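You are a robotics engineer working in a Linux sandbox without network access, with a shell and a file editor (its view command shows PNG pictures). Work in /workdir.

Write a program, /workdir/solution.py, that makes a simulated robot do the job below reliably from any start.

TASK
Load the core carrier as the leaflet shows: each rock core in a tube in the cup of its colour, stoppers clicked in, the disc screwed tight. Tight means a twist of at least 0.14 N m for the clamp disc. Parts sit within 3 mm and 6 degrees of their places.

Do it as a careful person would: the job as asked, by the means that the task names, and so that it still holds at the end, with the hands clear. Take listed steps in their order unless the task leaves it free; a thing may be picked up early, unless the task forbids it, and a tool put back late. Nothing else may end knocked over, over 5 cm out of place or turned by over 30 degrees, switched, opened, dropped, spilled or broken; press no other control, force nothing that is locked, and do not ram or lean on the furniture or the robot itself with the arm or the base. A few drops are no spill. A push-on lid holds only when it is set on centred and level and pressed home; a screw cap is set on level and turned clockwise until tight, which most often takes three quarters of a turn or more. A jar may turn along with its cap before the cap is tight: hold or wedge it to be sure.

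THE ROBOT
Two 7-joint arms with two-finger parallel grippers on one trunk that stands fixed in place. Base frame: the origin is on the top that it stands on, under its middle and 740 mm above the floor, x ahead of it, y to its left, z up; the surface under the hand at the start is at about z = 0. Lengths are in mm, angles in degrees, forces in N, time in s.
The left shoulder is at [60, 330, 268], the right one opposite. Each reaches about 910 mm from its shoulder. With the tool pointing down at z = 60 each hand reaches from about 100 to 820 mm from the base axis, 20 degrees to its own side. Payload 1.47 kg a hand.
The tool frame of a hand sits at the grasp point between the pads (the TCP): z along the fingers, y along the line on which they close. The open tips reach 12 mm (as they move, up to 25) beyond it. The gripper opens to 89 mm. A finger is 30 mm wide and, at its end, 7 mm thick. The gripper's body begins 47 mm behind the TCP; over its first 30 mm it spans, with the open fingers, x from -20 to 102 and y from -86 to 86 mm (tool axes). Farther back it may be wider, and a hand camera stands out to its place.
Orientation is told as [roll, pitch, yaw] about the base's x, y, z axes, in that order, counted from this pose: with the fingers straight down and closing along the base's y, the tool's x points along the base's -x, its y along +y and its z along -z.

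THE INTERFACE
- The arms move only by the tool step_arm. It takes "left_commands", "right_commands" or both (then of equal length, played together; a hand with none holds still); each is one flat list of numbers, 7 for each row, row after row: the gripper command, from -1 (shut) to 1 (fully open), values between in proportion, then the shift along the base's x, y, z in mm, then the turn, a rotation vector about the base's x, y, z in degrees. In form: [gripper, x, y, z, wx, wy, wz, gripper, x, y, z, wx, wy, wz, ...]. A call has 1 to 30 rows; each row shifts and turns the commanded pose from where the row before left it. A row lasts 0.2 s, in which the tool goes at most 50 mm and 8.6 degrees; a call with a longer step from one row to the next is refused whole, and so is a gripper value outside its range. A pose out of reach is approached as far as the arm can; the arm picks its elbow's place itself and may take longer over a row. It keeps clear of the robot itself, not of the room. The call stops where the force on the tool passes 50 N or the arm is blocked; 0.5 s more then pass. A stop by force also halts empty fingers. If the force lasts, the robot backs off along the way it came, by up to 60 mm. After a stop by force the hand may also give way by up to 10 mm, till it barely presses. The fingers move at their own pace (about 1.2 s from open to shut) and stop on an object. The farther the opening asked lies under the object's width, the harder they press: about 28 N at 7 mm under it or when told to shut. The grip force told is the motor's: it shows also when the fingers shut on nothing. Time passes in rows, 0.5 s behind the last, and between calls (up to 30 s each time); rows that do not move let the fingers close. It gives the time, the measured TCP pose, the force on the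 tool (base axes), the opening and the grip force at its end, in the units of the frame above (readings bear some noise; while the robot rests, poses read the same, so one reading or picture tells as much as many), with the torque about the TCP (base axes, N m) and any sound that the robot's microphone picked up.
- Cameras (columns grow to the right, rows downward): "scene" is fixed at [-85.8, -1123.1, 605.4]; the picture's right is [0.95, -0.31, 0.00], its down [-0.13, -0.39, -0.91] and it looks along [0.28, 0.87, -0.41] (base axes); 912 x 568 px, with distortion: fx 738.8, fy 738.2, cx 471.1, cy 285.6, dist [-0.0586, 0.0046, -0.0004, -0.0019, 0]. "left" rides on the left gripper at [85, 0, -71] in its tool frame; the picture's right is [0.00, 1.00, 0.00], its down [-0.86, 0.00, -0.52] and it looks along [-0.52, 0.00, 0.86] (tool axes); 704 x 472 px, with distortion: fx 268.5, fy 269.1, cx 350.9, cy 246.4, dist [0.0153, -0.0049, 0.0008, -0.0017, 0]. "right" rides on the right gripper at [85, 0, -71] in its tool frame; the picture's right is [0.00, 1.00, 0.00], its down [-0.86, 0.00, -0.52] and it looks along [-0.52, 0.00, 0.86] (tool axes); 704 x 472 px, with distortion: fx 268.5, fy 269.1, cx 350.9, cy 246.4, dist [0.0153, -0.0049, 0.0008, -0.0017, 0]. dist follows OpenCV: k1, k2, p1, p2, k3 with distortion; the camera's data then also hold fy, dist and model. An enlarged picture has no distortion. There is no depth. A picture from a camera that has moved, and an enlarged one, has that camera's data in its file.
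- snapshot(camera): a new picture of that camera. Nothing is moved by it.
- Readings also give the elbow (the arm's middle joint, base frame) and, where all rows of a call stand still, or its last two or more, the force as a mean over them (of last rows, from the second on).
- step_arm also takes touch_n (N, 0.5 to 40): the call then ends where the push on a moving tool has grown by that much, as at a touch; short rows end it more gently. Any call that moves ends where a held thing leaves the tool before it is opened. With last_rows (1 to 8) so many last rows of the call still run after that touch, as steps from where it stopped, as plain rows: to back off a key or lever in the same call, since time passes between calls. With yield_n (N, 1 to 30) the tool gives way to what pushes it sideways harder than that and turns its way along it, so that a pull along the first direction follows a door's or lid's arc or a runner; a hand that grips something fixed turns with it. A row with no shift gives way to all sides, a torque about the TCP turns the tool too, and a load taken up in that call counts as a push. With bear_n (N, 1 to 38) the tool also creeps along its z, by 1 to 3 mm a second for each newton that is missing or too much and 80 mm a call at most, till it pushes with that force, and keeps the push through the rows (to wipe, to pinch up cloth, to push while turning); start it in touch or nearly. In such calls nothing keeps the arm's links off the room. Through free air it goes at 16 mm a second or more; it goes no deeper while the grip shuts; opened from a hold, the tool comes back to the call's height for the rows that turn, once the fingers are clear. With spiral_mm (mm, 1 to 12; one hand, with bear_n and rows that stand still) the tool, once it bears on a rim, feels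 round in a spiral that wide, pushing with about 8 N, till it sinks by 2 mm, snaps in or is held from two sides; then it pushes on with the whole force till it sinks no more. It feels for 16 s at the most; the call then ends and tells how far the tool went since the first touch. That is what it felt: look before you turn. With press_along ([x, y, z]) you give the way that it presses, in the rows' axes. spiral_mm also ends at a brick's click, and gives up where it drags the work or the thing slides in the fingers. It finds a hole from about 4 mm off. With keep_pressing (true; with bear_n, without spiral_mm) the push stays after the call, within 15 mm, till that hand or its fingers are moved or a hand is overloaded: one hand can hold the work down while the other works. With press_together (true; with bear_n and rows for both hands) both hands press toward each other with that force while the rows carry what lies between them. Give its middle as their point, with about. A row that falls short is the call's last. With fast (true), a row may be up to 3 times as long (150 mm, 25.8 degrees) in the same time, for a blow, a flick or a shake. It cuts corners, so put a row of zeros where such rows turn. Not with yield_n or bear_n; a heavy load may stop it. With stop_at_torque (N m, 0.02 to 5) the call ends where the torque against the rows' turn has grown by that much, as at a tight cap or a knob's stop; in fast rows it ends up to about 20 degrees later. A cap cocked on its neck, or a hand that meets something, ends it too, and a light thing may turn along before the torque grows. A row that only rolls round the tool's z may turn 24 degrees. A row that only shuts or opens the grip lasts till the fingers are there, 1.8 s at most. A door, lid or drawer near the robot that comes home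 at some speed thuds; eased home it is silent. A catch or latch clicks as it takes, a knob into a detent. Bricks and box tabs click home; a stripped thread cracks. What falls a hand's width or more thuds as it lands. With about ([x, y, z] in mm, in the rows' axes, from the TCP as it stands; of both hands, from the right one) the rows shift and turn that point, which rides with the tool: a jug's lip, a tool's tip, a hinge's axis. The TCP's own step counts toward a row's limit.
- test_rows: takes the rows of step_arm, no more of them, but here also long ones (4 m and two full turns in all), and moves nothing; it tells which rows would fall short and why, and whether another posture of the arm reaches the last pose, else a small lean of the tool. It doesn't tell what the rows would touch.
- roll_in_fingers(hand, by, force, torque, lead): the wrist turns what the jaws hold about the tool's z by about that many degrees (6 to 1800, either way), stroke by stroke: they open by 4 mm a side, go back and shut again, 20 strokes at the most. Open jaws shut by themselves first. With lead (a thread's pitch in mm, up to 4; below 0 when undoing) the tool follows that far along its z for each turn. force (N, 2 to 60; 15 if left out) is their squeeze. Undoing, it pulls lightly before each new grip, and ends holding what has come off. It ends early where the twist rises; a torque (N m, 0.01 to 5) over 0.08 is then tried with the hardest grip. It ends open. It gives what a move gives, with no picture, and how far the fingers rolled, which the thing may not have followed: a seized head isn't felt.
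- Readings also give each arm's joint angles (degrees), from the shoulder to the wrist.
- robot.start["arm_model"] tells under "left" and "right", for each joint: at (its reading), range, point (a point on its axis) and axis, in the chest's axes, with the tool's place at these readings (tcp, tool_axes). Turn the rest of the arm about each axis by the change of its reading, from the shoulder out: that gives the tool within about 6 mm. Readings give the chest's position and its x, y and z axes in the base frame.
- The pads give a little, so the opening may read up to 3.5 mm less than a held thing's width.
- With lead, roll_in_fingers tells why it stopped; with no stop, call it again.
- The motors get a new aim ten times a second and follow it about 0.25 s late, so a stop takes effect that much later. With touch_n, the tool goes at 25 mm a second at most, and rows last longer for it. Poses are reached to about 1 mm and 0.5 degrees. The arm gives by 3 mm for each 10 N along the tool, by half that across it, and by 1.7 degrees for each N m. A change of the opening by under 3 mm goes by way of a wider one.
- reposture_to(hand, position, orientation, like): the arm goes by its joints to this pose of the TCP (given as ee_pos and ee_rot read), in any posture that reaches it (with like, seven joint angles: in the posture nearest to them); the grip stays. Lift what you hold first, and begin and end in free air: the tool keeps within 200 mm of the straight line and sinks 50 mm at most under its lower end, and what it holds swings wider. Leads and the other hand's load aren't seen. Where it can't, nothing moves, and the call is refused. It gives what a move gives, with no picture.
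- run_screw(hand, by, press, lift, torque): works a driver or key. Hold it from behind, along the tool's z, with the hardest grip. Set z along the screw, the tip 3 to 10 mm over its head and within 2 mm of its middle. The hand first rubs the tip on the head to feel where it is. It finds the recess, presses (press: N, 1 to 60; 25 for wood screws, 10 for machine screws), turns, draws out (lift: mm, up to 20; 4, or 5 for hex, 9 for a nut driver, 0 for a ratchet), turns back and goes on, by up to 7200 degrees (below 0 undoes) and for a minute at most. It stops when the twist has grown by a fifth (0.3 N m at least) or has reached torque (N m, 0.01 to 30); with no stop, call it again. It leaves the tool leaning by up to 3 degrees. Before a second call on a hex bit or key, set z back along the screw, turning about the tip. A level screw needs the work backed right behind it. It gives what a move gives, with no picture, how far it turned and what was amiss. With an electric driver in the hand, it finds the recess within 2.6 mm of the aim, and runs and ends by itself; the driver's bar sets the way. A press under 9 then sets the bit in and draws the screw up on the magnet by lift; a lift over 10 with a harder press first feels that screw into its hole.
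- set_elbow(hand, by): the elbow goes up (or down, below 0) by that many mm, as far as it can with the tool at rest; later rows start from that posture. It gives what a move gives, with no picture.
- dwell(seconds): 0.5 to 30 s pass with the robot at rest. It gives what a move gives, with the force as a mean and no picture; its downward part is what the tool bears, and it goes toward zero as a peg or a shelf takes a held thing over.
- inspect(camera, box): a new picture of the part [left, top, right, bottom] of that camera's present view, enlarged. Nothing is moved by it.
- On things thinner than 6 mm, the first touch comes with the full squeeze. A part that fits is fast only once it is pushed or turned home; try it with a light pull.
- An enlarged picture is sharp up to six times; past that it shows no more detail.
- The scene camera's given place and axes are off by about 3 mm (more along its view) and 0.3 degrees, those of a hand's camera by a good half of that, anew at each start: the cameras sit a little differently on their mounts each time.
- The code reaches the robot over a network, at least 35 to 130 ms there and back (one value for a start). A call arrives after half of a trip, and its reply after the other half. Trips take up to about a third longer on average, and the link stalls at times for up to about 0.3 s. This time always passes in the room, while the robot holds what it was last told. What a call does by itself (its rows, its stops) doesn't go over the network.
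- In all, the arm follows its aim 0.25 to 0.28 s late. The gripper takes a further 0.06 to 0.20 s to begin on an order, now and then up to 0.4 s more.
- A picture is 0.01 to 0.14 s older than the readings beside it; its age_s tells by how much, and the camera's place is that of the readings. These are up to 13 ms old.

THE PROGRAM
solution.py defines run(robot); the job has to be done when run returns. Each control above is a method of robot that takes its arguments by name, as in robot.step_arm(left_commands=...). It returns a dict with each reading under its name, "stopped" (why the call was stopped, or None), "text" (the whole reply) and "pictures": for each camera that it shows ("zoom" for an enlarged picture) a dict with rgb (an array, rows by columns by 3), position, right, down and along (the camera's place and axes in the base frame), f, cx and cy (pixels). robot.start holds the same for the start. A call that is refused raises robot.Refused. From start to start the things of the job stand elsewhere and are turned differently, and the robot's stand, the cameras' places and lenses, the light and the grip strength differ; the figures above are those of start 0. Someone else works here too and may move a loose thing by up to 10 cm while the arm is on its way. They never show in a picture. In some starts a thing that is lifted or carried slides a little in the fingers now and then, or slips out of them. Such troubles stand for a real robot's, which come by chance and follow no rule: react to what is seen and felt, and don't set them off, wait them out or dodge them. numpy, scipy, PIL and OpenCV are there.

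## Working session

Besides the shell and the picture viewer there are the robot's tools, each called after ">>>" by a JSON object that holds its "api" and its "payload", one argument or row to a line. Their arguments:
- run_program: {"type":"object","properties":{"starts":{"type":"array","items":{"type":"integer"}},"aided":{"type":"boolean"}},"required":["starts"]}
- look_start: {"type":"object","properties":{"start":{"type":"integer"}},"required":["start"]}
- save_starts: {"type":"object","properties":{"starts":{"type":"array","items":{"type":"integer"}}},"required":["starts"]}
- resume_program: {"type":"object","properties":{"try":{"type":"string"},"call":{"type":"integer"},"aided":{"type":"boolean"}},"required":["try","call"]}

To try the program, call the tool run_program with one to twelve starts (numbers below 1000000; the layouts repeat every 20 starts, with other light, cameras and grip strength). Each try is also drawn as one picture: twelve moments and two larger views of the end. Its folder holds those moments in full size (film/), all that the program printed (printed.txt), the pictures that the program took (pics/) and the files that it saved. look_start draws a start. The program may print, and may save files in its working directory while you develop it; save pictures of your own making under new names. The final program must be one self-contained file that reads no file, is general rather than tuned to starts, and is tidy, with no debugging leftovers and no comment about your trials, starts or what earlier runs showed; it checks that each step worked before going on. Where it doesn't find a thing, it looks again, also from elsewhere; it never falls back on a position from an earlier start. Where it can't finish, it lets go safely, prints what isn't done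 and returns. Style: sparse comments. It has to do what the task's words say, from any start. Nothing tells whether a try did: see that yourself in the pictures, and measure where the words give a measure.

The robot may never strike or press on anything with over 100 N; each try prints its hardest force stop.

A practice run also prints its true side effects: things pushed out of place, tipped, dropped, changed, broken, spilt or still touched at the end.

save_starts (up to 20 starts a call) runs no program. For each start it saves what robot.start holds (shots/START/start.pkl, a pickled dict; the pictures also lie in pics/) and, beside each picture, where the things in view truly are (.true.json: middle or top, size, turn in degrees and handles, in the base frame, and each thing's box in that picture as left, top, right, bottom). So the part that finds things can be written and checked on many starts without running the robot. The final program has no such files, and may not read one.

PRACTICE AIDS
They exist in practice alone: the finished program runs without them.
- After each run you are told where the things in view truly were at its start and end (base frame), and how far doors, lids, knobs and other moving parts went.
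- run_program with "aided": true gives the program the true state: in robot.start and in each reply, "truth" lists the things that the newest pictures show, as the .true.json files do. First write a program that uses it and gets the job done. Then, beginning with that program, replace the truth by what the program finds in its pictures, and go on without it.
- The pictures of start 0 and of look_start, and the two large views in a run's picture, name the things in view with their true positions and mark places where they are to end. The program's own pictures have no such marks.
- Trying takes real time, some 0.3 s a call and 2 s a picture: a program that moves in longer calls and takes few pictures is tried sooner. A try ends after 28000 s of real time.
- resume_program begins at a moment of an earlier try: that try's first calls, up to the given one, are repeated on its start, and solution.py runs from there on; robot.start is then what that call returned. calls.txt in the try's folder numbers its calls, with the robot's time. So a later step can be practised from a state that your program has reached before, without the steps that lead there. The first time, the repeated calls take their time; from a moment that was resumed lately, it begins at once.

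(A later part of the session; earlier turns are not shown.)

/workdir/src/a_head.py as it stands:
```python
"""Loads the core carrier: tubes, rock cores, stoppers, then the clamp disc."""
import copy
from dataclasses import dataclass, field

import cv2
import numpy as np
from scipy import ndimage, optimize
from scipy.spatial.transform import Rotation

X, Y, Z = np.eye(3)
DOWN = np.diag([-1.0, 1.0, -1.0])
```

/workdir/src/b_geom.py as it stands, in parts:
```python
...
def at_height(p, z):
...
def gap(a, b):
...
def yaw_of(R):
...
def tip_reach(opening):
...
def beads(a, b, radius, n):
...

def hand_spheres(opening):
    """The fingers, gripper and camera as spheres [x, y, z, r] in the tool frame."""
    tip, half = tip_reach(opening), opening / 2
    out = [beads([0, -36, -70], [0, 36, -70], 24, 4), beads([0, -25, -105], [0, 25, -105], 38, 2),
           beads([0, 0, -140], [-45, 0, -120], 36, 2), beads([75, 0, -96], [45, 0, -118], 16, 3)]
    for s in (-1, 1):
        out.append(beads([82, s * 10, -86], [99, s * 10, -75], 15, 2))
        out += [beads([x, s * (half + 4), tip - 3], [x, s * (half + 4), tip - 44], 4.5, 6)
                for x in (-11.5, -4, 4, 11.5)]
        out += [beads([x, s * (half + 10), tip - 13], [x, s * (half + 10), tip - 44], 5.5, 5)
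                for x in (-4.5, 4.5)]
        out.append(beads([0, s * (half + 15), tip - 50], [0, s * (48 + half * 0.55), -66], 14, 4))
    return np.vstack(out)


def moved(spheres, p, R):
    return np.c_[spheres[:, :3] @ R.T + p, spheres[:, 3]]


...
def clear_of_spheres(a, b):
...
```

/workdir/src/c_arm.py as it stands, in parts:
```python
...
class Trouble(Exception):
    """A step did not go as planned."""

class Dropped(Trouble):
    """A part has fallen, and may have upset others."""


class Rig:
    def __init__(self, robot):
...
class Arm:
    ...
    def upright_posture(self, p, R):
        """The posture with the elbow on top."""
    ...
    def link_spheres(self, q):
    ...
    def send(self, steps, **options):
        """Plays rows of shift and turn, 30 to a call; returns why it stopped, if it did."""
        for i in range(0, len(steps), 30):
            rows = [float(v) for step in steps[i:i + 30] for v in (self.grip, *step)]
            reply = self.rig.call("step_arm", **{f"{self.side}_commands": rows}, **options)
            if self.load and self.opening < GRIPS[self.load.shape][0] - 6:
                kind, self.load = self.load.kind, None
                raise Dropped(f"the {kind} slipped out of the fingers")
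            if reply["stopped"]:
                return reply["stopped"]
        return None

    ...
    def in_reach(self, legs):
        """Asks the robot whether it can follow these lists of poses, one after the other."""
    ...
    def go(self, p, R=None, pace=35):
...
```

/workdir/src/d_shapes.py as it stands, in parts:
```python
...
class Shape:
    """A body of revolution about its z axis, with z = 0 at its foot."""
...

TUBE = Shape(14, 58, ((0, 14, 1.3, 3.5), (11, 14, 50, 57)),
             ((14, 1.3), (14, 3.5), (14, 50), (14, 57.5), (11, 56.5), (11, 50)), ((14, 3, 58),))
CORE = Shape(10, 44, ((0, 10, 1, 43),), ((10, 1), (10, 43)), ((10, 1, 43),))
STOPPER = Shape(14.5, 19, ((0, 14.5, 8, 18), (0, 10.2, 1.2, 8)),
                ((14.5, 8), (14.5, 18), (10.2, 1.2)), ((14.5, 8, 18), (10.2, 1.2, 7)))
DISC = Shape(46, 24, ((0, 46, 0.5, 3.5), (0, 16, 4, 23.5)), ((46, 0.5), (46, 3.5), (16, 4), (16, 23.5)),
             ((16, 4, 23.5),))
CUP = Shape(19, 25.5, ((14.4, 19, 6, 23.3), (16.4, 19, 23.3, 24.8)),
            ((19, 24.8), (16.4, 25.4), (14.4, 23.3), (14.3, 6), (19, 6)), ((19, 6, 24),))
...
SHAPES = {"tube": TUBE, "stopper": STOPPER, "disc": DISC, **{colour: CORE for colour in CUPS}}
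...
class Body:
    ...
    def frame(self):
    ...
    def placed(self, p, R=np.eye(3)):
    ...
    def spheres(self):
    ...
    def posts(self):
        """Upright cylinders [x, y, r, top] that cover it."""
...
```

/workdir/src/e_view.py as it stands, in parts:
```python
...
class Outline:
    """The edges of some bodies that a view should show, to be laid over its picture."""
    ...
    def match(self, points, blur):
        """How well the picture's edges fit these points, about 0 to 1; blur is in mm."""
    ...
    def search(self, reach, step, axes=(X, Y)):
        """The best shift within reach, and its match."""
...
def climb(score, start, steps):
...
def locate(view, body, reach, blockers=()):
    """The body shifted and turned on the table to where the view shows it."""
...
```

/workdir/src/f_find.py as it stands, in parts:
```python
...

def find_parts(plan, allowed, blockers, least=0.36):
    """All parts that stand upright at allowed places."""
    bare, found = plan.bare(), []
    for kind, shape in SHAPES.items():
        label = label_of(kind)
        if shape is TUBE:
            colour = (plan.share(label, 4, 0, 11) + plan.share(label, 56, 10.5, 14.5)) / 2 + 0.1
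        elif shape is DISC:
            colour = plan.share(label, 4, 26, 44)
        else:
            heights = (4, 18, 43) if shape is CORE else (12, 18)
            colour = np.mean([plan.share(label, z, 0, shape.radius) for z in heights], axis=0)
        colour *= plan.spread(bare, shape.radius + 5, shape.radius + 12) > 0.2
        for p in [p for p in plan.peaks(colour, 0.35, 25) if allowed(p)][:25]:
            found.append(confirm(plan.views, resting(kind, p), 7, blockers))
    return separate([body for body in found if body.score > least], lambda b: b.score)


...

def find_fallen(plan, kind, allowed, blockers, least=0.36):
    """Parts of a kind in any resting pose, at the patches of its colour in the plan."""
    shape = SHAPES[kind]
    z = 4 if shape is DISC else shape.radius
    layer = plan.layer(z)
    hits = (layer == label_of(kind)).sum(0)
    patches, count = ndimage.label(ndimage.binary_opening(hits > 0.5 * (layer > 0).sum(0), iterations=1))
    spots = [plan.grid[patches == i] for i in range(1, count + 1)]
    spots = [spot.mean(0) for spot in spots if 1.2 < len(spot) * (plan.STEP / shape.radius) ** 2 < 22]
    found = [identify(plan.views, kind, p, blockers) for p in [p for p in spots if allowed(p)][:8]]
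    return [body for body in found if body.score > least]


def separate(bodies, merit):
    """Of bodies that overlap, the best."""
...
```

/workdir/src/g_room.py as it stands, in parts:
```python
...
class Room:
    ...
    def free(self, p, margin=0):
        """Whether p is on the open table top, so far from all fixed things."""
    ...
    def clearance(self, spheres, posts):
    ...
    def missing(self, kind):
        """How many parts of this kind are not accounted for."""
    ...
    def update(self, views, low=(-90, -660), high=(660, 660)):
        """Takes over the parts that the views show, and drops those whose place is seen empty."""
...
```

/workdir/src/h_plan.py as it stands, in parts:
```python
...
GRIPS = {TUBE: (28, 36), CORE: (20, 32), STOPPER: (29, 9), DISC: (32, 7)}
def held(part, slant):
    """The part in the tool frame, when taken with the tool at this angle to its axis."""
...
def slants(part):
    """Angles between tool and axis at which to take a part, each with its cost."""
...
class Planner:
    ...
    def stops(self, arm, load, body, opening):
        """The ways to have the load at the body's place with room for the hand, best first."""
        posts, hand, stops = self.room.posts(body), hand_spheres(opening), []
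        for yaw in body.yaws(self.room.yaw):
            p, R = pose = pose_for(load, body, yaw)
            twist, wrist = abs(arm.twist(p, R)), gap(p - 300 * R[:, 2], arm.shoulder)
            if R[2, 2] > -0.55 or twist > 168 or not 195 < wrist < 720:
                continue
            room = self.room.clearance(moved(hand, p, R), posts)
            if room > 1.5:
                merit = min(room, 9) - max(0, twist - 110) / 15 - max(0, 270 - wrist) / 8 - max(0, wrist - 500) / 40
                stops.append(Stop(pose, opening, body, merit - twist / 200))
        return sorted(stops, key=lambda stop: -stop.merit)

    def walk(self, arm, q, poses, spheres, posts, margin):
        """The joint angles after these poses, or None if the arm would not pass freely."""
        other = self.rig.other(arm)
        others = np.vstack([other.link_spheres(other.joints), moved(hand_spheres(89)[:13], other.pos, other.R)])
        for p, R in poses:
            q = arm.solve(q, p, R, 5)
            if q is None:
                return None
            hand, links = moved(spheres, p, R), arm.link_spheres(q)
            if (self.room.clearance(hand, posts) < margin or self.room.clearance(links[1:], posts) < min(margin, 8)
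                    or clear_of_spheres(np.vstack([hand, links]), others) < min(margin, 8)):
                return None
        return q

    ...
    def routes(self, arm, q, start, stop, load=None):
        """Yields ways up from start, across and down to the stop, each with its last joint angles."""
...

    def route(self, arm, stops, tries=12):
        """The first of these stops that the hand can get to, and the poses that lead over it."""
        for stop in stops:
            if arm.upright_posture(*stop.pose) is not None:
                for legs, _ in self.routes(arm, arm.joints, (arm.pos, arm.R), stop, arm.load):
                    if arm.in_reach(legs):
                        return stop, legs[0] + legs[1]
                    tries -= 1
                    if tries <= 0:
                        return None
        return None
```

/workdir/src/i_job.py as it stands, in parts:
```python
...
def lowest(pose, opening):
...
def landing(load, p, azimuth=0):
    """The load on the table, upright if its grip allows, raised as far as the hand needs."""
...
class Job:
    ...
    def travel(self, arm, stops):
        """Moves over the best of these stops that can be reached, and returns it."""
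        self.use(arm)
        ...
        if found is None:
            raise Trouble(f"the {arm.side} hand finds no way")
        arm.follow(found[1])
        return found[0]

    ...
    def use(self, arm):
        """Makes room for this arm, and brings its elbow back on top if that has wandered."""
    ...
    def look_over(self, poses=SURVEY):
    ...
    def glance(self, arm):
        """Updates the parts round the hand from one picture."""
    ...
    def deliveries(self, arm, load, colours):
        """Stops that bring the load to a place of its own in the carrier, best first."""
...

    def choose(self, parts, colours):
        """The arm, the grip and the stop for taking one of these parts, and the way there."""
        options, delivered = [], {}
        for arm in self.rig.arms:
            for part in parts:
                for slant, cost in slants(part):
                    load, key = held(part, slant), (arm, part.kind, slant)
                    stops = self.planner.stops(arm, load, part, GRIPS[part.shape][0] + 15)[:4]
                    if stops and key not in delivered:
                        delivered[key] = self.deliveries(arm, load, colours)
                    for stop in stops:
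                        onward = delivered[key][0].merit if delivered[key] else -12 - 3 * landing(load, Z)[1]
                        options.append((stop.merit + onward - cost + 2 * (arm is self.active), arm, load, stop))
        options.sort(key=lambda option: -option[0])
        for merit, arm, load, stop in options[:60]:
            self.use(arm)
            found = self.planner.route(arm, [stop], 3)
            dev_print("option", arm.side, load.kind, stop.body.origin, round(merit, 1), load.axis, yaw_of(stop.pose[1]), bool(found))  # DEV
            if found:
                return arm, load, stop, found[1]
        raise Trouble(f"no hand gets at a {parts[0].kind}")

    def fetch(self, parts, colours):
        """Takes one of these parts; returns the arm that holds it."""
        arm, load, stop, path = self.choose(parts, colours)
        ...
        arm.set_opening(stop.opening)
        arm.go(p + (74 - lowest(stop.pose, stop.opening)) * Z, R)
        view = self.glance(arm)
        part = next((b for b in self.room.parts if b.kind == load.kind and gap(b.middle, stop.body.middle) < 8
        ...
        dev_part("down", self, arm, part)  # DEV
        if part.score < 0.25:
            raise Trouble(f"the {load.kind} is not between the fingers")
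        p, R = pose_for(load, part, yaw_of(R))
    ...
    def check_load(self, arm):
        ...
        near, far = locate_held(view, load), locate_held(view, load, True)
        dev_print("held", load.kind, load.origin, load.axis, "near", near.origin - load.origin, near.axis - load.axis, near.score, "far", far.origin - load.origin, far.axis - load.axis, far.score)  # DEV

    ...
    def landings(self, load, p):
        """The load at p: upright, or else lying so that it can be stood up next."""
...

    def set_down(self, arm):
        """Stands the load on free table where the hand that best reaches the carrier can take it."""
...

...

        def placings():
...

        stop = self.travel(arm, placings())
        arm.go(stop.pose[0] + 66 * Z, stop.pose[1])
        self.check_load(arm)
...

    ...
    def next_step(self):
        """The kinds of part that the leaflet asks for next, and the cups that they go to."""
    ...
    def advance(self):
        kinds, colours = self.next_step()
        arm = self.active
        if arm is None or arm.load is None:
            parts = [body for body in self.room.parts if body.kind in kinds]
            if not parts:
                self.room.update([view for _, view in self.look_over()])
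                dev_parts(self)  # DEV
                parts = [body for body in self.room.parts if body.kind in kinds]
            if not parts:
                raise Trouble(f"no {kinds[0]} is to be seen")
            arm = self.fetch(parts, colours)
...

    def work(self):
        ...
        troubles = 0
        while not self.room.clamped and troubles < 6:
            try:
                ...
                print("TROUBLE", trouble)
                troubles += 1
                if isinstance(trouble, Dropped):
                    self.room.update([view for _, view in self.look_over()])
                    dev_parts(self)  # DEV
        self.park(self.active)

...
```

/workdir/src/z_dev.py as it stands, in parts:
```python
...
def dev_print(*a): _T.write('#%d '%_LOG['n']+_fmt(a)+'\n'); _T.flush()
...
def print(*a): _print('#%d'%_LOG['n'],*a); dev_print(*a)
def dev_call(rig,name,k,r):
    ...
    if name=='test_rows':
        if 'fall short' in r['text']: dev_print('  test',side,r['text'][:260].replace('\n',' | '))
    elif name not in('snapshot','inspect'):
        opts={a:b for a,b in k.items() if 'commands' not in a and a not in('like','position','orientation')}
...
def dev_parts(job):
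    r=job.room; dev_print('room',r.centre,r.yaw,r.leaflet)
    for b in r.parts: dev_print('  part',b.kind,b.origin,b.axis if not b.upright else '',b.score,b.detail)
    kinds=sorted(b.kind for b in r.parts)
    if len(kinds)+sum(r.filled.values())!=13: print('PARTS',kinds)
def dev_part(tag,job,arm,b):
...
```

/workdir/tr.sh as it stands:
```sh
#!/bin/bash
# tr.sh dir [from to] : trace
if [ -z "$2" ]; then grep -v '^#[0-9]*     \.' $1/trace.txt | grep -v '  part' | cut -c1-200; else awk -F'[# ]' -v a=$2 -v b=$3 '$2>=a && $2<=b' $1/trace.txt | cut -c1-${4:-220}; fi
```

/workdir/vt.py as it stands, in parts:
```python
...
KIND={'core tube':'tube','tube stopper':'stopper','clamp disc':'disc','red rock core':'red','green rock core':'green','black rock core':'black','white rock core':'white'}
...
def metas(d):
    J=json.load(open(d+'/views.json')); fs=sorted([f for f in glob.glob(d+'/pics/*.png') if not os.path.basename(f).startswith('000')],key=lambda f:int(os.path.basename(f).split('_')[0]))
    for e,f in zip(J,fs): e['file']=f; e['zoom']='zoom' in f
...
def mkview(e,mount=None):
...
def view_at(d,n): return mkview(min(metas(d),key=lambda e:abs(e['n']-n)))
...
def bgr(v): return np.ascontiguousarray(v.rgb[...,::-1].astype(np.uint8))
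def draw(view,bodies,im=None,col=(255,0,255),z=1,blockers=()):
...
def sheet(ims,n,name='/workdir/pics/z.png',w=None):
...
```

```bash
cd /workdir && for s in 60 71; do ./tr.sh runs/011_start$s | grep -v 'carrier\|calib\|room' | awk -F'[# ]' '$2>=195' | grep -v "option.*True" | sed 's/ 0\.00* / 0 /g' | cut -c1-190 | grep -v "hover\|seated\|down" | head -42; echo; done
```

```text
#208 TROUBLE the green slipped out of the fingers
#249 PARTS ['black', 'disc', 'green', 'red', 'stopper', 'stopper', 'stopper', 'stopper', 'white', 'white']
#267 held red [ 0.07  0.   57.3 ] [-0.01  0.   -1.  ] near [-2.46  0.    5.14] [-0.1   0.    0.01] 0.79 far [-2.42  0.    5.07] [-0.1   0.    0.01] 0.79
#273 inserted -0.54 [-0.2  1.  -0.7]
#298 held green [-0.3  0.  57.8] [ 0.01 -0.   -1.  ] near [-4.16  0.    5.72] [-0.07  0.    0.  ] 0.50 far [-4.17 -0.    5.72] [-0.07  0.    0.  ] 0.50
#300 inserted -1.24 [ 0.5 -0.1 -0.4]
#322 held black [ 0.14  0.   57.1 ] [ 0.01  0.   -1.  ] near [-1.43  0.    2.84] [-0.04  0.    0.  ] 0.65 far [-2.76  0.    6.37] [-0.14  0.    0.01] 0.71
#326 inserted -0.14 [-0.9 -0.2 -0.4]
#350 held white [-0.44  0.   57.1 ] [ 0.  0. -1.] near [-1.22  0.    1.87] [-0.01  0.    0.  ] 0.70 far [-2.27  0.    4.63] [-0.08  0.    0.  ] 0.65
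#353 inserted -0.08 [-0.1 -0.6 -0.1]
#375 held stopper [-0.25  0.   34.2 ] [ 0.  0. -1.] near [-0.08  0.   -0.15] [0.02 0.   0.  ] 0.46 far [-10.21   0.     2.03] [0.59 0.   0.19] 0.53
#378 stopper -0.20 ['heard: snap'] [-1.5  0.7  5.6]
#400 held stopper [-0.55  0.   34.7 ] [ 0.  0. -1.] near [ 2.35  0.   -2.62] [-0.12  0.    0.01] 0.48 far [-10.66  -0.     1.66] [0.59 0.   0.2 ] 0.66
#405 stopper 0.10 ['heard: snap'] [0.3 0.3 4.7]
#431 held stopper [ 0.38  0.   34.5 ] [-0.  0. -1.] near [ 1.63  0.   -1.46] [-0.1   0.    0.01] 0.52 far [-10.73   0.     1.33] [0.62 0.   0.22] 0.61
#436 stopper 0 ['heard: snap'] [-0.8  0.4  5.1]
#452 TROUBLE the stopper is not between the fingers
#458 TROUBLE the stopper is not where it was
#478 held stopper [-0.3  0.  33.6] [-0. -0. -1.] near [ 0.11  0.   -0.71] [-0.  0.  0.] 0.51 far [-10.12   0.     1.52] [0.58 0.   0.19] 0.50
#484 stopper -0.00 ['heard: snap'] [ 0.1 -0.6  4.6]
#506 held disc [ 0.38  0.   32.  ] [ 0. -0. -1.] near [-0.17  0.    0.99] [0. 0. 0.] 0.75 far [-0.17 -0.    1.  ] [0. 0. 0.] 0.75
#513 inserted -4.40 [-0.8 -1.  -2. ]
#522 END {'black': 3, 'white': 3, 'green': 3, 'red': 3} True 703.50 cpu 36

#208 TROUBLE the green slipped out of the fingers
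#251 identify green [460.69  -8.51   0.  ] [0.31, 0.8]
#275 held white [-0.27  0.   58.  ] [-0.  0. -1.] near [-1.7   0.    4.67] [-0.08  0.    0.  ] 0.64 far [-1.67  0.    4.62] [-0.08  0.    0.  ] 0.63
#279 inserted -1.48 [ 0.1 -1.2  0.6]
#302 held black [11.37  0.   56.38] [-0.26 -0.   -0.97] near [-0.11  0.    0.61] [-0.02  0.    0.01] 0.56 far [0.13 0.   1.14] [-0.08  0.    0.03] 0.55
#304 inserted -1.19 [ 0.4  0.3 -0.1]
#329 held red [12.7   0.   56.24] [-0.26 -0.   -0.97] near [-0.83  0.    0.57] [-0.  0.  0.] 0.75 far [-0.76 -0.    0.41] [-0.  0.  0.] 0.75
#333 inserted -0.66 [ 0.4 -0.2  0.2]
#357 held green [26.12  0.   16.95] [-1. -0. -0.] near [-1.11  0.    1.03] [ 0.  0. -0.] 0.93 far [-2.06  0.    3.26] [ 0.    0.   -0.05] 0.75
#383 held green [ 8.74  0.   39.95] [-0.64 -0.   -0.77] near [0.61 0.   0.24] [ 0.04  0.   -0.03] 0.67 far [ 0.53 -0.    0.3 ] [ 0.04  0.   -0.03] 0.67
#406 held green [ 0.3  0.  58. ] [ 0.  0. -1.] near [-3.12  0.    4.82] [-0.08  0.    0.  ] 0.83 far [-3.18 -0.    4.88] [-0.08  0.    0.  ] 0.83
#410 inserted 0.20 [ 0.8  0.7 -0.4]
#432 held stopper [-0.31  0.   33.8 ] [ 0.01  0.   -1.  ] near [-1.04  0.    0.77] [0.02 0.   0.  ] 0.64 far [-12.59   0.    -9.91] [0.6  0.   0.21] 0.53
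#435 stopper -0.20 ['heard: snap'] [-0.9  0.6  6.9]
#458 held stopper [-0.23  0.   33.3 ] [-0.  0. -1.] near [-0.11  0.    0.59] [0.02 0.   0.  ] 0.65 far [-0.16  0.    0.65] [0.02 0.   0.  ] 0.65
#465 stopper 0 ['heard: snap'] [0.4 0.7 3.2]
#486 held stopper [ 0.2  0.  34.6] [ 0. -0. -1.] near [ 1.31  0.   -1.34] [-0.09  0.    0.  ] 0.58 far [-9.97  0.    1.5 ] [0.58 0.   0.19] 0.54
#491 stopper 0.30 ['heard: snap'] [-0.8  1.8  6.9]
#511 TROUBLE the stopper slipped out of the fingers
#572 held stopper [-0.13  0.   33.49] [ 0.01  0.   -1.  ] near [-1.52  0.    1.01] [0.02 0.   0.  ] 0.74 far [-7.87  0.    1.48] [0.5  0.   0.14] 0.53
#575 stopper -0.01 ['heard: snap'] [-1.3 -0.4  7.5]
#598 held disc [ 0.01  0.   32.2 ] [-0.  0. -1.] near [-0.83  0.    0.19] [-0.  0.  0.] 0.77 far [-0.83  0.    0.19] [-0.  0.  0.] 0.77
#600 inserted -4.00 [-2.8  0.7 -0.5]
#609 END {'black': 3, 'white': 3, 'green': 3, 'red': 3} True 765.80 cpu 38
```

```bash
cd /workdir && ./tr.sh runs/011_start78 300 322 260 | grep -v "option.*False" | tail -14; cat > t0.py <<'E'
from vt import *
ims=[]
for d,ns in (('runs/011_start60',(267,298,322,350,375,400,506,452)),('runs/011_start71',(383,406,432)),('runs/010_start60',(88,))):
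    for n in ns:
        v=view_at(d,n); e=v.meta
        if e['load']:
            k,o,a=e['load']; ims.append(draw(v,[Body(SHAPES[k],np.array(o),np.array(a)).placed(v.hand_pos,v.hand_R)])[:,120:584])
        else: ims.append(bgr(v)[:,120:584])
sheet(ims,4)
E
python t0.py
```

```text
#308     . step_a l 1  318.90 [  77.2 -218.3  102.4] [  -0.2  -29.7 -150. ] F [ 0.1 -1.2  0.9] 35.3 [ 73  20   8 118  42  39  78]  
#309 hover black [  71.39 -221.41    0.  ] 0.81 black err [ 0.55 -0.32 -0.31]
#310     . step_a l 6 {'touch_n': 5} 321.80 [  77.5 -217.7   58.4] [   0.1  -30.1 -149.8] F [-0.7  0.7  0.3] 35.3 [ 71  25  10 118  46  34  73]  
#311     . step_a l 1  322.60 [  77.2 -218.7   56.3] [   0.1  -30.1 -149.8] F [-0.1 -0.2 -1. ] 35.3 [ 72  26  10 118  46  34  73]  
#312     . step_a l 1  323.40 [  77.3 -218.7   56.4] [   0.1  -30.1 -149.8] F [-0.2 -0.2  0. ] 35.3 [ 72  26  10 118  46  34  73]  
#313 down black [  71.95 -221.09    0.  ] 0.54 black err [ 1.11 -0.3  -0.64]
#314     . step_a l 1  324.30 [  77.9 -217.5   57.4] [   0.1  -30.1 -150.3] F [-1.  -1.2 -0.1] 35.3 [ 71  26  10 118  45  34  72]  
#315     . step_a l 1  325.70 [  77.9 -217.4   57.3] [   0.1  -30.1 -150.3] F [-0.3 -0.1  0.5] 19.3 [ 71  26  10 118  45  34  72]  
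#316     . step_a l 1  326.40 [  77.9 -217.4   57.3] [   0.1  -30.1 -150.3] F [ 0.3 -0.9 -0.3] 19.3 [ 71  26  10 118  45  34  72]  
#318   test left left hand would fall short: row 3, 4 (row 3: the arm would meet the other arm; short by 28.0 mm and 0.0 degrees; another posture of the arm reaches the last pose)
#319   test left left hand would fall short: row 3, 4 (row 3: the arm would meet the other arm; short by 28.0 mm and 0.0 degrees; another posture of the arm reaches the last pose)
#320   test left left hand would fall short: row 3, 4 (row 3: the arm would meet the other arm; short by 28.0 mm and 0.0 degrees; another posture of the arm reaches the last pose)
#321   test left left hand would fall short: row 2, 3, 4, 5, 6 (row 2: the arm would meet the other arm; short by 11.0 mm and 0.0 degrees; another posture of the arm reaches the last pose)
#322   test left left hand would fall short: row 2, 3, 4, 5, 6 (row 2: the arm would meet the other arm; short by 11.0 mm and 0.0 degrees; another posture of the arm reaches the last pose)
```

View /workdir/pics/z.png

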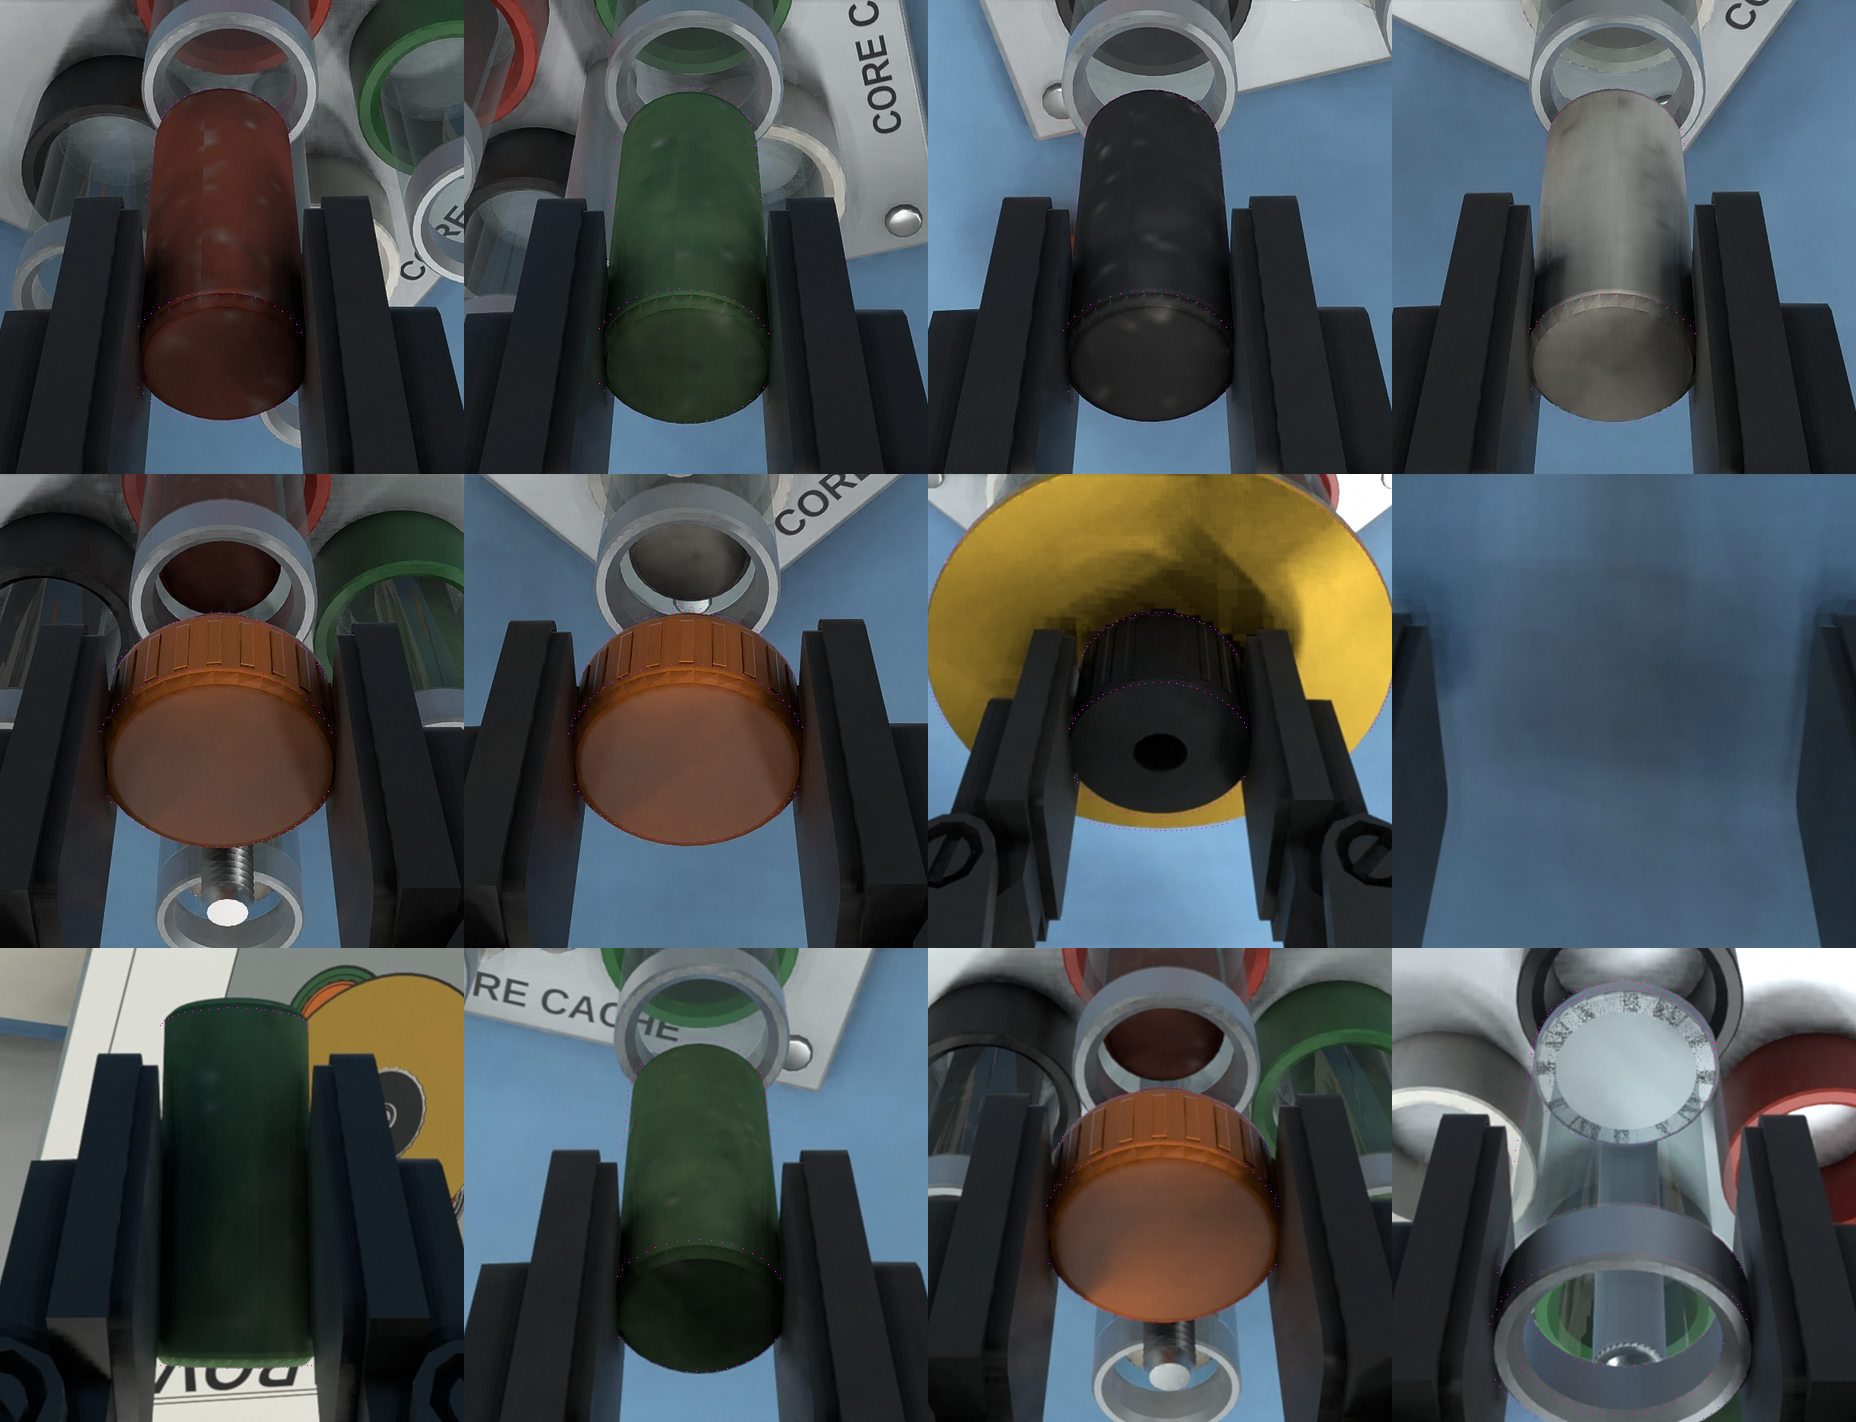

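```bash
cd /workdir && cat > t4.py <<'E'
from vt import *
import dataclasses
data={}
for d in sorted(glob.glob('runs/01[01]_start*')):
    if not os.path.exists(d+'/views.json'): continue
    for e in metas(d):
        p=np.array(e['p'])
        if e['zoom'] and p[2]<70 and e['n']>75:
            T=[t for t in e['truth'] if t['name'] in KIND and gap(t['centre'],p)<20 and abs(t.get('tilt',0))<5]
            if T:
                k=KIND[T[0]['name']]; data.setdefault(SHAPES[k],[]).append((mkview(e),k,np.array(T[0]['centre'])))
init={CORE:[(10,1),(10,43),(8.8,44)],STOPPER:[(14.5,8),(14.5,18),(13.3,19)],TUBE:[(14,1.3),(14,3.5),(14,50),(14,57.5),(12.5,58),(11,56.5),(11,50),(11,3.5)],DISC:[(46,.5),(46,3.5),(16,4),(16,23.5),(4.5,24)]}
for S,D in data.items():
    rings=[list(r) for r in init[S]]; D=D[:22]
    sol=tuple((a+.4 if a else 0,b-.5,c+.5,e-.5) for a,b,c,e in S.solids)
    for it in range(4):
        sh=dataclasses.replace(S,rings=tuple(map(tuple,rings)),solids=sol)
        B=[locate(v,Body(sh,at_height(c,0)),2) for v,k,c in D]
        err=np.array([(b.origin-at_height(c,0))@v.hand_R for b,(v,k,c) in zip(B,D)]); m=err.mean(0)
        if it==3: break
        out=[]
        for i,(r,z) in enumerate(rings):
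            one=dataclasses.replace(sh,rings=((r,z),),walls=())
            O=[(Outline(v,[Body(one,b.origin)]),b) for b,(v,k,c) in zip(B,D)]; O=[(o,b) for o,b in O if len(o.points)>=12]
            if not O: out.append(0); continue
            def sc(y,blur): return np.mean([o.match((o.points-b.origin)*[y[0]/r,y[0]/r,0]+b.origin+y[1]*Z,blur) for o,b in O])
            y,s=climb(lambda y:sc(y,.3),[r,z],[.2,.3]); y,s=climb(lambda y:sc(y,.15),y,[.1,.2]); rings[i]=list(y); out.append(round(s,2))
    print(D[0][1],len(D),'err',m,err.std(0),'score',np.mean([b.score for b in B]).round(2),np.min([b.score for b in B]).round(2)); print('   ',[(round(r,2),round(z,2),s) for (r,z),s in zip(np.array(rings).tolist(),out)])
E
python t4.py
```

```text
tube 22 err [0.41 0.32 0.  ] [0.37 0.36 0.  ] score 0.79 0.71
    [(13.86, 3.18, 0.74), (13.86, 3.17, 0.74), (13.92, 50.34, 0.86), (13.94, 57.26, 0.6), (12.12, 57.8, 0.94), (10.57, 56.19, 0.91), (10.53, 50.21, 0.9), (10.5, 3.94, 0.64)]
green 22 err [ 0.33  0.33 -0.03] [0.35 0.33 0.06] score 0.72 0.62
    [(9.78, 0.92, 0.78), (9.73, 42.95, 0.77), (8.72, 43.95, 0.68)]
stopper 18 err [0.59 0.35 0.  ] [0.38 0.36 0.  ] score 0.78 0.72
    [(14.5, 7.76, 0.95), (14.35, 18.11, 0.71), (13.36, 19.18, 0.76)]
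disc 4 err [0.23 0.03 0.  ] [0.3 0.2 0. ] score 0.83 0.8
    [(45.91, 0.49, 0.76), (45.44, 3.81, 0.89), (15.87, 4.17, 0.66), (15.89, 23.31, 0.76), (4.49, 23.93, 0.88)]
```

```bash
cd /workdir && python - <<'E'
s=open('src/d_shapes.py').read()
a=s.index('TUBE = Shape'); b=s.index('CUP = Shape')
s=s[:a]+'''TUBE = Shape(14, 58, ((0, 13.6, 1, 3.2), (10.6, 13.8, 50.3, 56.2), (12.2, 13.8, 56.2, 57.3)),
             ((13.7, 1), (13.85, 3.2), (13.9, 50.3), (13.95, 57.3), (12.1, 57.8), (10.55, 56.2), (10.55, 50.2)),
             ((13.9, 3, 57),))
CORE = Shape(10, 44, ((0, 9.7, 1, 43), (0, 8.7, 0, 44)), ((8.75, 0), (9.75, 1), (9.75, 43), (8.75, 44)),
             ((9.75, 1, 43),))
STOPPER = Shape(14.5, 19, ((0, 14.3, 7.8, 18.1), (0, 13.3, 7, 19), (0, 10.1, 1.2, 7), (0, 8.9, 0, 1.2)),
                ((9, 0), (10.2, 1.2), (10.2, 6.9), (14.5, 7.8), (14.35, 18.1), (13.35, 19.1)),
                ((14.45, 8, 18), (10.2, 1.2, 7)))
DISC = Shape(46, 24, ((0, 45.4, 0.5, 3.8), (0, 15.8, 4, 23.3)),
             ((45.9, 0.5), (45.45, 3.8), (15.9, 4.15), (15.9, 23.3), (4.5, 23.95)), ((15.9, 4, 23.3),))
'''+s[b:]
open('src/d_shapes.py','w').write(s)

s=open('src/f_find.py').read()
s=s.replace("def find_parts(plan, allowed, blockers, least=0.36):","def credible(body):\n    return body.score > (0.38 if body.shape is TUBE else 0.5)\n\n\ndef find_parts(plan, allowed, blockers):")
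s=s.replace("return separate([body for body in found if body.score > least], lambda b: b.score)","return separate(filter(credible, found), lambda b: b.score)")
s=s.replace("def find_fallen(plan, kind, allowed, blockers, least=0.36):","def find_fallen(plan, kind, allowed, blockers):")
s=s.replace("return [body for body in found if body.score > least]","return [body for body in found if body.score > 0.33]")
open('src/f_find.py','w').write(s)

s=open('src/b_geom.py').read()
s+='''

def column(shoulder):
    """The lower part of an arm, with the berth that the other arm gives it."""
    return np.vstack([beads(at_height(shoulder, 0), at_height(shoulder, 200), 72, 6), [[*shoulder, 115]]])
'''
open('src/b_geom.py','w').write(s)

s=open('src/h_plan.py').read()
s=s.replace('''            room = self.room.clearance(moved(hand, p, R), posts)
''','''            spheres = moved(hand, p, R)
            room = min(self.room.clearance(spheres, posts), clear_of_spheres(spheres[:17] + [0, 0, 100, 0], other))
''')
s=s.replace('''        posts, hand, stops = self.room.posts(body), hand_spheres(opening), []
''','''        posts, hand, stops = self.room.posts(body), hand_spheres(opening), []
        other = column(self.rig.other(arm).shoulder)
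''')
s=s.replace("others = np.vstack([other.link_spheres(other.joints), moved(hand_spheres(89)[:13], other.pos, other.R)])",
 "others = np.vstack([other.link_spheres(other.joints), moved(hand_spheres(89), other.pos, other.R)[:17]])")
s=s.replace("hand, links = moved(spheres, p, R), arm.link_spheres(q)\n","hand, links = moved(spheres, p, R), arm.link_spheres(q)\n")
a=s.index('    def route(self')
s=s[:a]+'''    def route(self, arm, stops, tries=12):
        """The first of these stops that the hand can get to, and the poses that lead over it."""
        ways = ((stop, legs) for stop in stops if arm.upright_posture(*stop.pose) is not None
                for legs, _ in self.routes(arm, arm.joints, (arm.pos, arm.R), stop, arm.load))
        return next(((stop, up + across) for stop, (up, across, down) in islice(ways, tries)
                     if arm.in_reach([up, across, down])), None)

    def round_trip(self, arm, stop, load, onward):
        """The poses that lead over a stop, provided that the hand gets on from there with the load."""
        if arm.upright_posture(*stop.pose) is None:
            return None
        for legs, q in islice(self.routes(arm, arm.joints, (arm.pos, arm.R), stop), 3):
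            if arm.in_reach(legs):
                ways = (way for goal in onward for way, _ in islice(self.routes(arm, q, stop.pose, goal, load), 3))
                return legs[0] + legs[1] if any(arm.in_reach(legs + way) for way in islice(ways, 4)) else None
        return None
'''
open('src/h_plan.py','w').write(s)
s=open('src/a_head.py').read().replace('field\n','field\nfrom itertools import islice\n'); open('src/a_head.py','w').write(s)

s=open('src/b_geom.py').read()
a=s.index('def hand_spheres'); b=s.index('def moved')
s=s[:a]+'''def hand_spheres(opening):
    """The gripper's body and camera (the first 17) and its fingers, as spheres [x, y, z, r] in the tool frame."""
    tip, half = tip_reach(opening), opening / 2
    out = [beads([0, -36, -70], [0, 36, -70], 24, 4), beads([0, -25, -105], [0, 25, -105], 38, 2),
           beads([0, 0, -140], [-45, 0, -120], 36, 2), beads([0, 0, -180], [0, 0, -220], 40, 2),
           beads([75, 0, -96], [45, 0, -118], 16, 3), *(beads([82, y, -86], [99, y, -75], 15, 2) for y in (-10, 10))]
    for s in (-1, 1):
        out += [beads([x, s * (half + 4), tip - 3], [x, s * (half + 4), tip - 44], 4.5, 6)
                for x in (-11.5, -4, 4, 11.5)]
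        out += [beads([x, s * (half + 10), tip - 13], [x, s * (half + 10), tip - 44], 5.5, 5)
                for x in (-4.5, 4.5)]
        out.append(beads([0, s * (half + 15), tip - 50], [0, s * (48 + half * 0.55), -66], 14, 4))
    return np.vstack(out)


'''+s[b:]
open('src/b_geom.py','w').write(s)

s=open('src/i_job.py').read()
a=s.index('    def choose('); b=s.index('    def fetch(')
s=s[:a]+'''    def choose(self, parts, colours):
        """The arm, the grip and the stop for taking one of these parts, and the way there."""
        options, delivered = [], {}
        for arm, part in product(self.rig.arms, parts):
            for slant, cost in slants(part):
                load, key = held(part, slant), (arm, part.kind, slant)
                stops = self.planner.stops(arm, load, part, GRIPS[part.shape][0] + 15)[:4]
                if stops and key not in delivered:
                    delivered[key] = self.deliveries(arm, load, colours)
                for stop in stops:
                    merit = stop.merit - cost + 2 * (arm is self.active)
                    if delivered[key]:
                        options.append((merit + delivered[key][0].merit, arm, load, stop, delivered[key][:6]))
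                    options.append((merit - 12 - 3 * landing(load, Z)[1], arm, load, stop, None))
        options.sort(key=lambda option: -option[0])
        for merit, arm, load, stop, onward in options[:80]:
            self.use(arm)
            path = self.planner.round_trip(arm, stop, load, onward or islice(self.placings(arm, load, stop.body), 6))
            dev_print("option", arm.side, load.kind, stop.body.origin, round(merit, 1), load.axis, yaw_of(stop.pose[1]), bool(onward), bool(path))  # DEV
            if path:
                return arm, load, stop, path
        raise Trouble(f"no hand gets at a {parts[0].kind}")

'''+s[b:]
a=s.index('    def set_down('); b=s.index('        arm.go(stop.pose[0] + 66')
s=s[:a]+'''    def placings(self, arm, load, near):
        """Stops that put the load on free table, where the hand that best reaches the carrier can take it."""
        room = self.room
        best = min(self.rig.arms, key=lambda a: abs(gap(a.shoulder, room.centre) - 430))
        spots = [np.array([x, y, 0.0]) for x in range(160, 520, 25) for y in range(-475, 476, 25)]
        spots = [p for p in spots if room.free(p, load.shape.radius + 25)
                 and all(270 < gap(p, a.shoulder) < 620 for a in (arm, best))]

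        def cost(p):
            space = min([gap(p, b.middle) - b.shape.radius for b in room.parts] + [200]) - load.shape.radius
            return gap(p, near.middle) + 20 * max(0, 50 - space)

        for p in sorted(spots, key=cost)[:40:2]:
            for body in self.landings(load, p):
                yield from self.planner.stops(arm, load, body, GRIPS[load.shape][0] + 10)[:2]

    def set_down(self, arm):
        room, load = self.room, arm.load
        stop = self.travel(arm, self.placings(arm, load, load.placed(arm.pos, arm.R)))
'''+s[b:]
s=s.replace('''        if part.score < 0.25:
            raise''','''        if part.score < 0.3:
            arm.go(*hover)
            self.glance(arm)
            raise''')
s=s.replace('''        arm.go(p + (74 - lowest(stop.pose, stop.opening)) * Z, R)
''','''        hover = p + (74 - lowest(stop.pose, stop.opening)) * Z, R
        arm.go(*hover)
''')
s=s.replace('''"near", near.origin''','''"was", float(Outline(view, [load.placed(arm.pos, arm.R)]).search(0, 0.33)[1]), "near", near.origin''').replace('''dev_print("held", load.kind, load.origin, load.axis,''','''dev_print("held", load.kind,''')
s=s.replace("troubles < 6","troubles < 12")
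s=s.replace('''        kinds, colours = self.next_step()
        arm = self.active
        if arm is None or arm.load is None:
            parts = [body for body in self.room.parts if body.kind in kinds]
            if not parts:
                self.room.update([view for _, view in self.look_over()])
                dev_parts(self)  # DEV
                parts = [body for body in self.room.parts if body.kind in kinds]
            if not parts:
''','''        kinds, colours = self.next_step()
        arm = self.active
        if arm is None or arm.load is None:
            if any(self.room.missing(kind) > 0 for kind in SHAPES):
                self.room.update([view for _, view in self.look_over()])
                dev_parts(self)  # DEV
            parts = [body for body in self.room.parts if body.kind in kinds]
            if not parts:
''')
s=s.replace('''                troubles += 1
                if isinstance(trouble, Dropped):
                    self.room.update([view for _, view in self.look_over()])
                    dev_parts(self)  # DEV
''','''                troubles += 1
''')
open('src/i_job.py','w').write(s)
s=open('src/a_head.py').read().replace('import islice','import islice, product'); open('src/a_head.py','w').write(s)
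s=open('src/c_arm.py').read()
s=s.replace('''class Dropped(Trouble):
    """A part has fallen, and may have upset others."""


''','').replace("raise Dropped(","raise Trouble(")
open('src/c_arm.py','w').write(s)
s=open('src/z_dev.py').read()
s=s.replace("r['text'][:260].replace('\\n',' | ')","r['text'][r['text'].find('('):][:90]")
s=s.replace("""    r=job.room; dev_print('room',r.centre,r.yaw,r.leaflet)
""","""    r=job.room; dev_print('room',r.centre,r.yaw,r.leaflet)
    for b in r.parts:
        if not b.upright: print('FALLEN',b.kind,b.middle,b.axis,round(b.score,2))
""")
s=s.replace("print('PARTS',kinds)","print('PARTS',{k:r.missing(k) for k in SHAPES if r.missing(k)})")
open('src/z_dev.py','w').write(s)
E
sed -i 's/room=Room(); /room=Room([]); /' t1.py; python t1.py | head -2; ./build.sh
```

```text
identify tube [373.06 164.16   0.  ] [0.11, 0.44, 0.09]
runs/010_start60 [('disc', 0.98), ('stopper', 0.86), ('stopper', 0.84), ('stopper', 0.84), ('stopper', 0.83), ('red', 0.82), ('black', 0.79), ('white', 0.78), ('green', 0.68), ('tube', 0.44)] 2.6794729232788086
1492 solution.py
```

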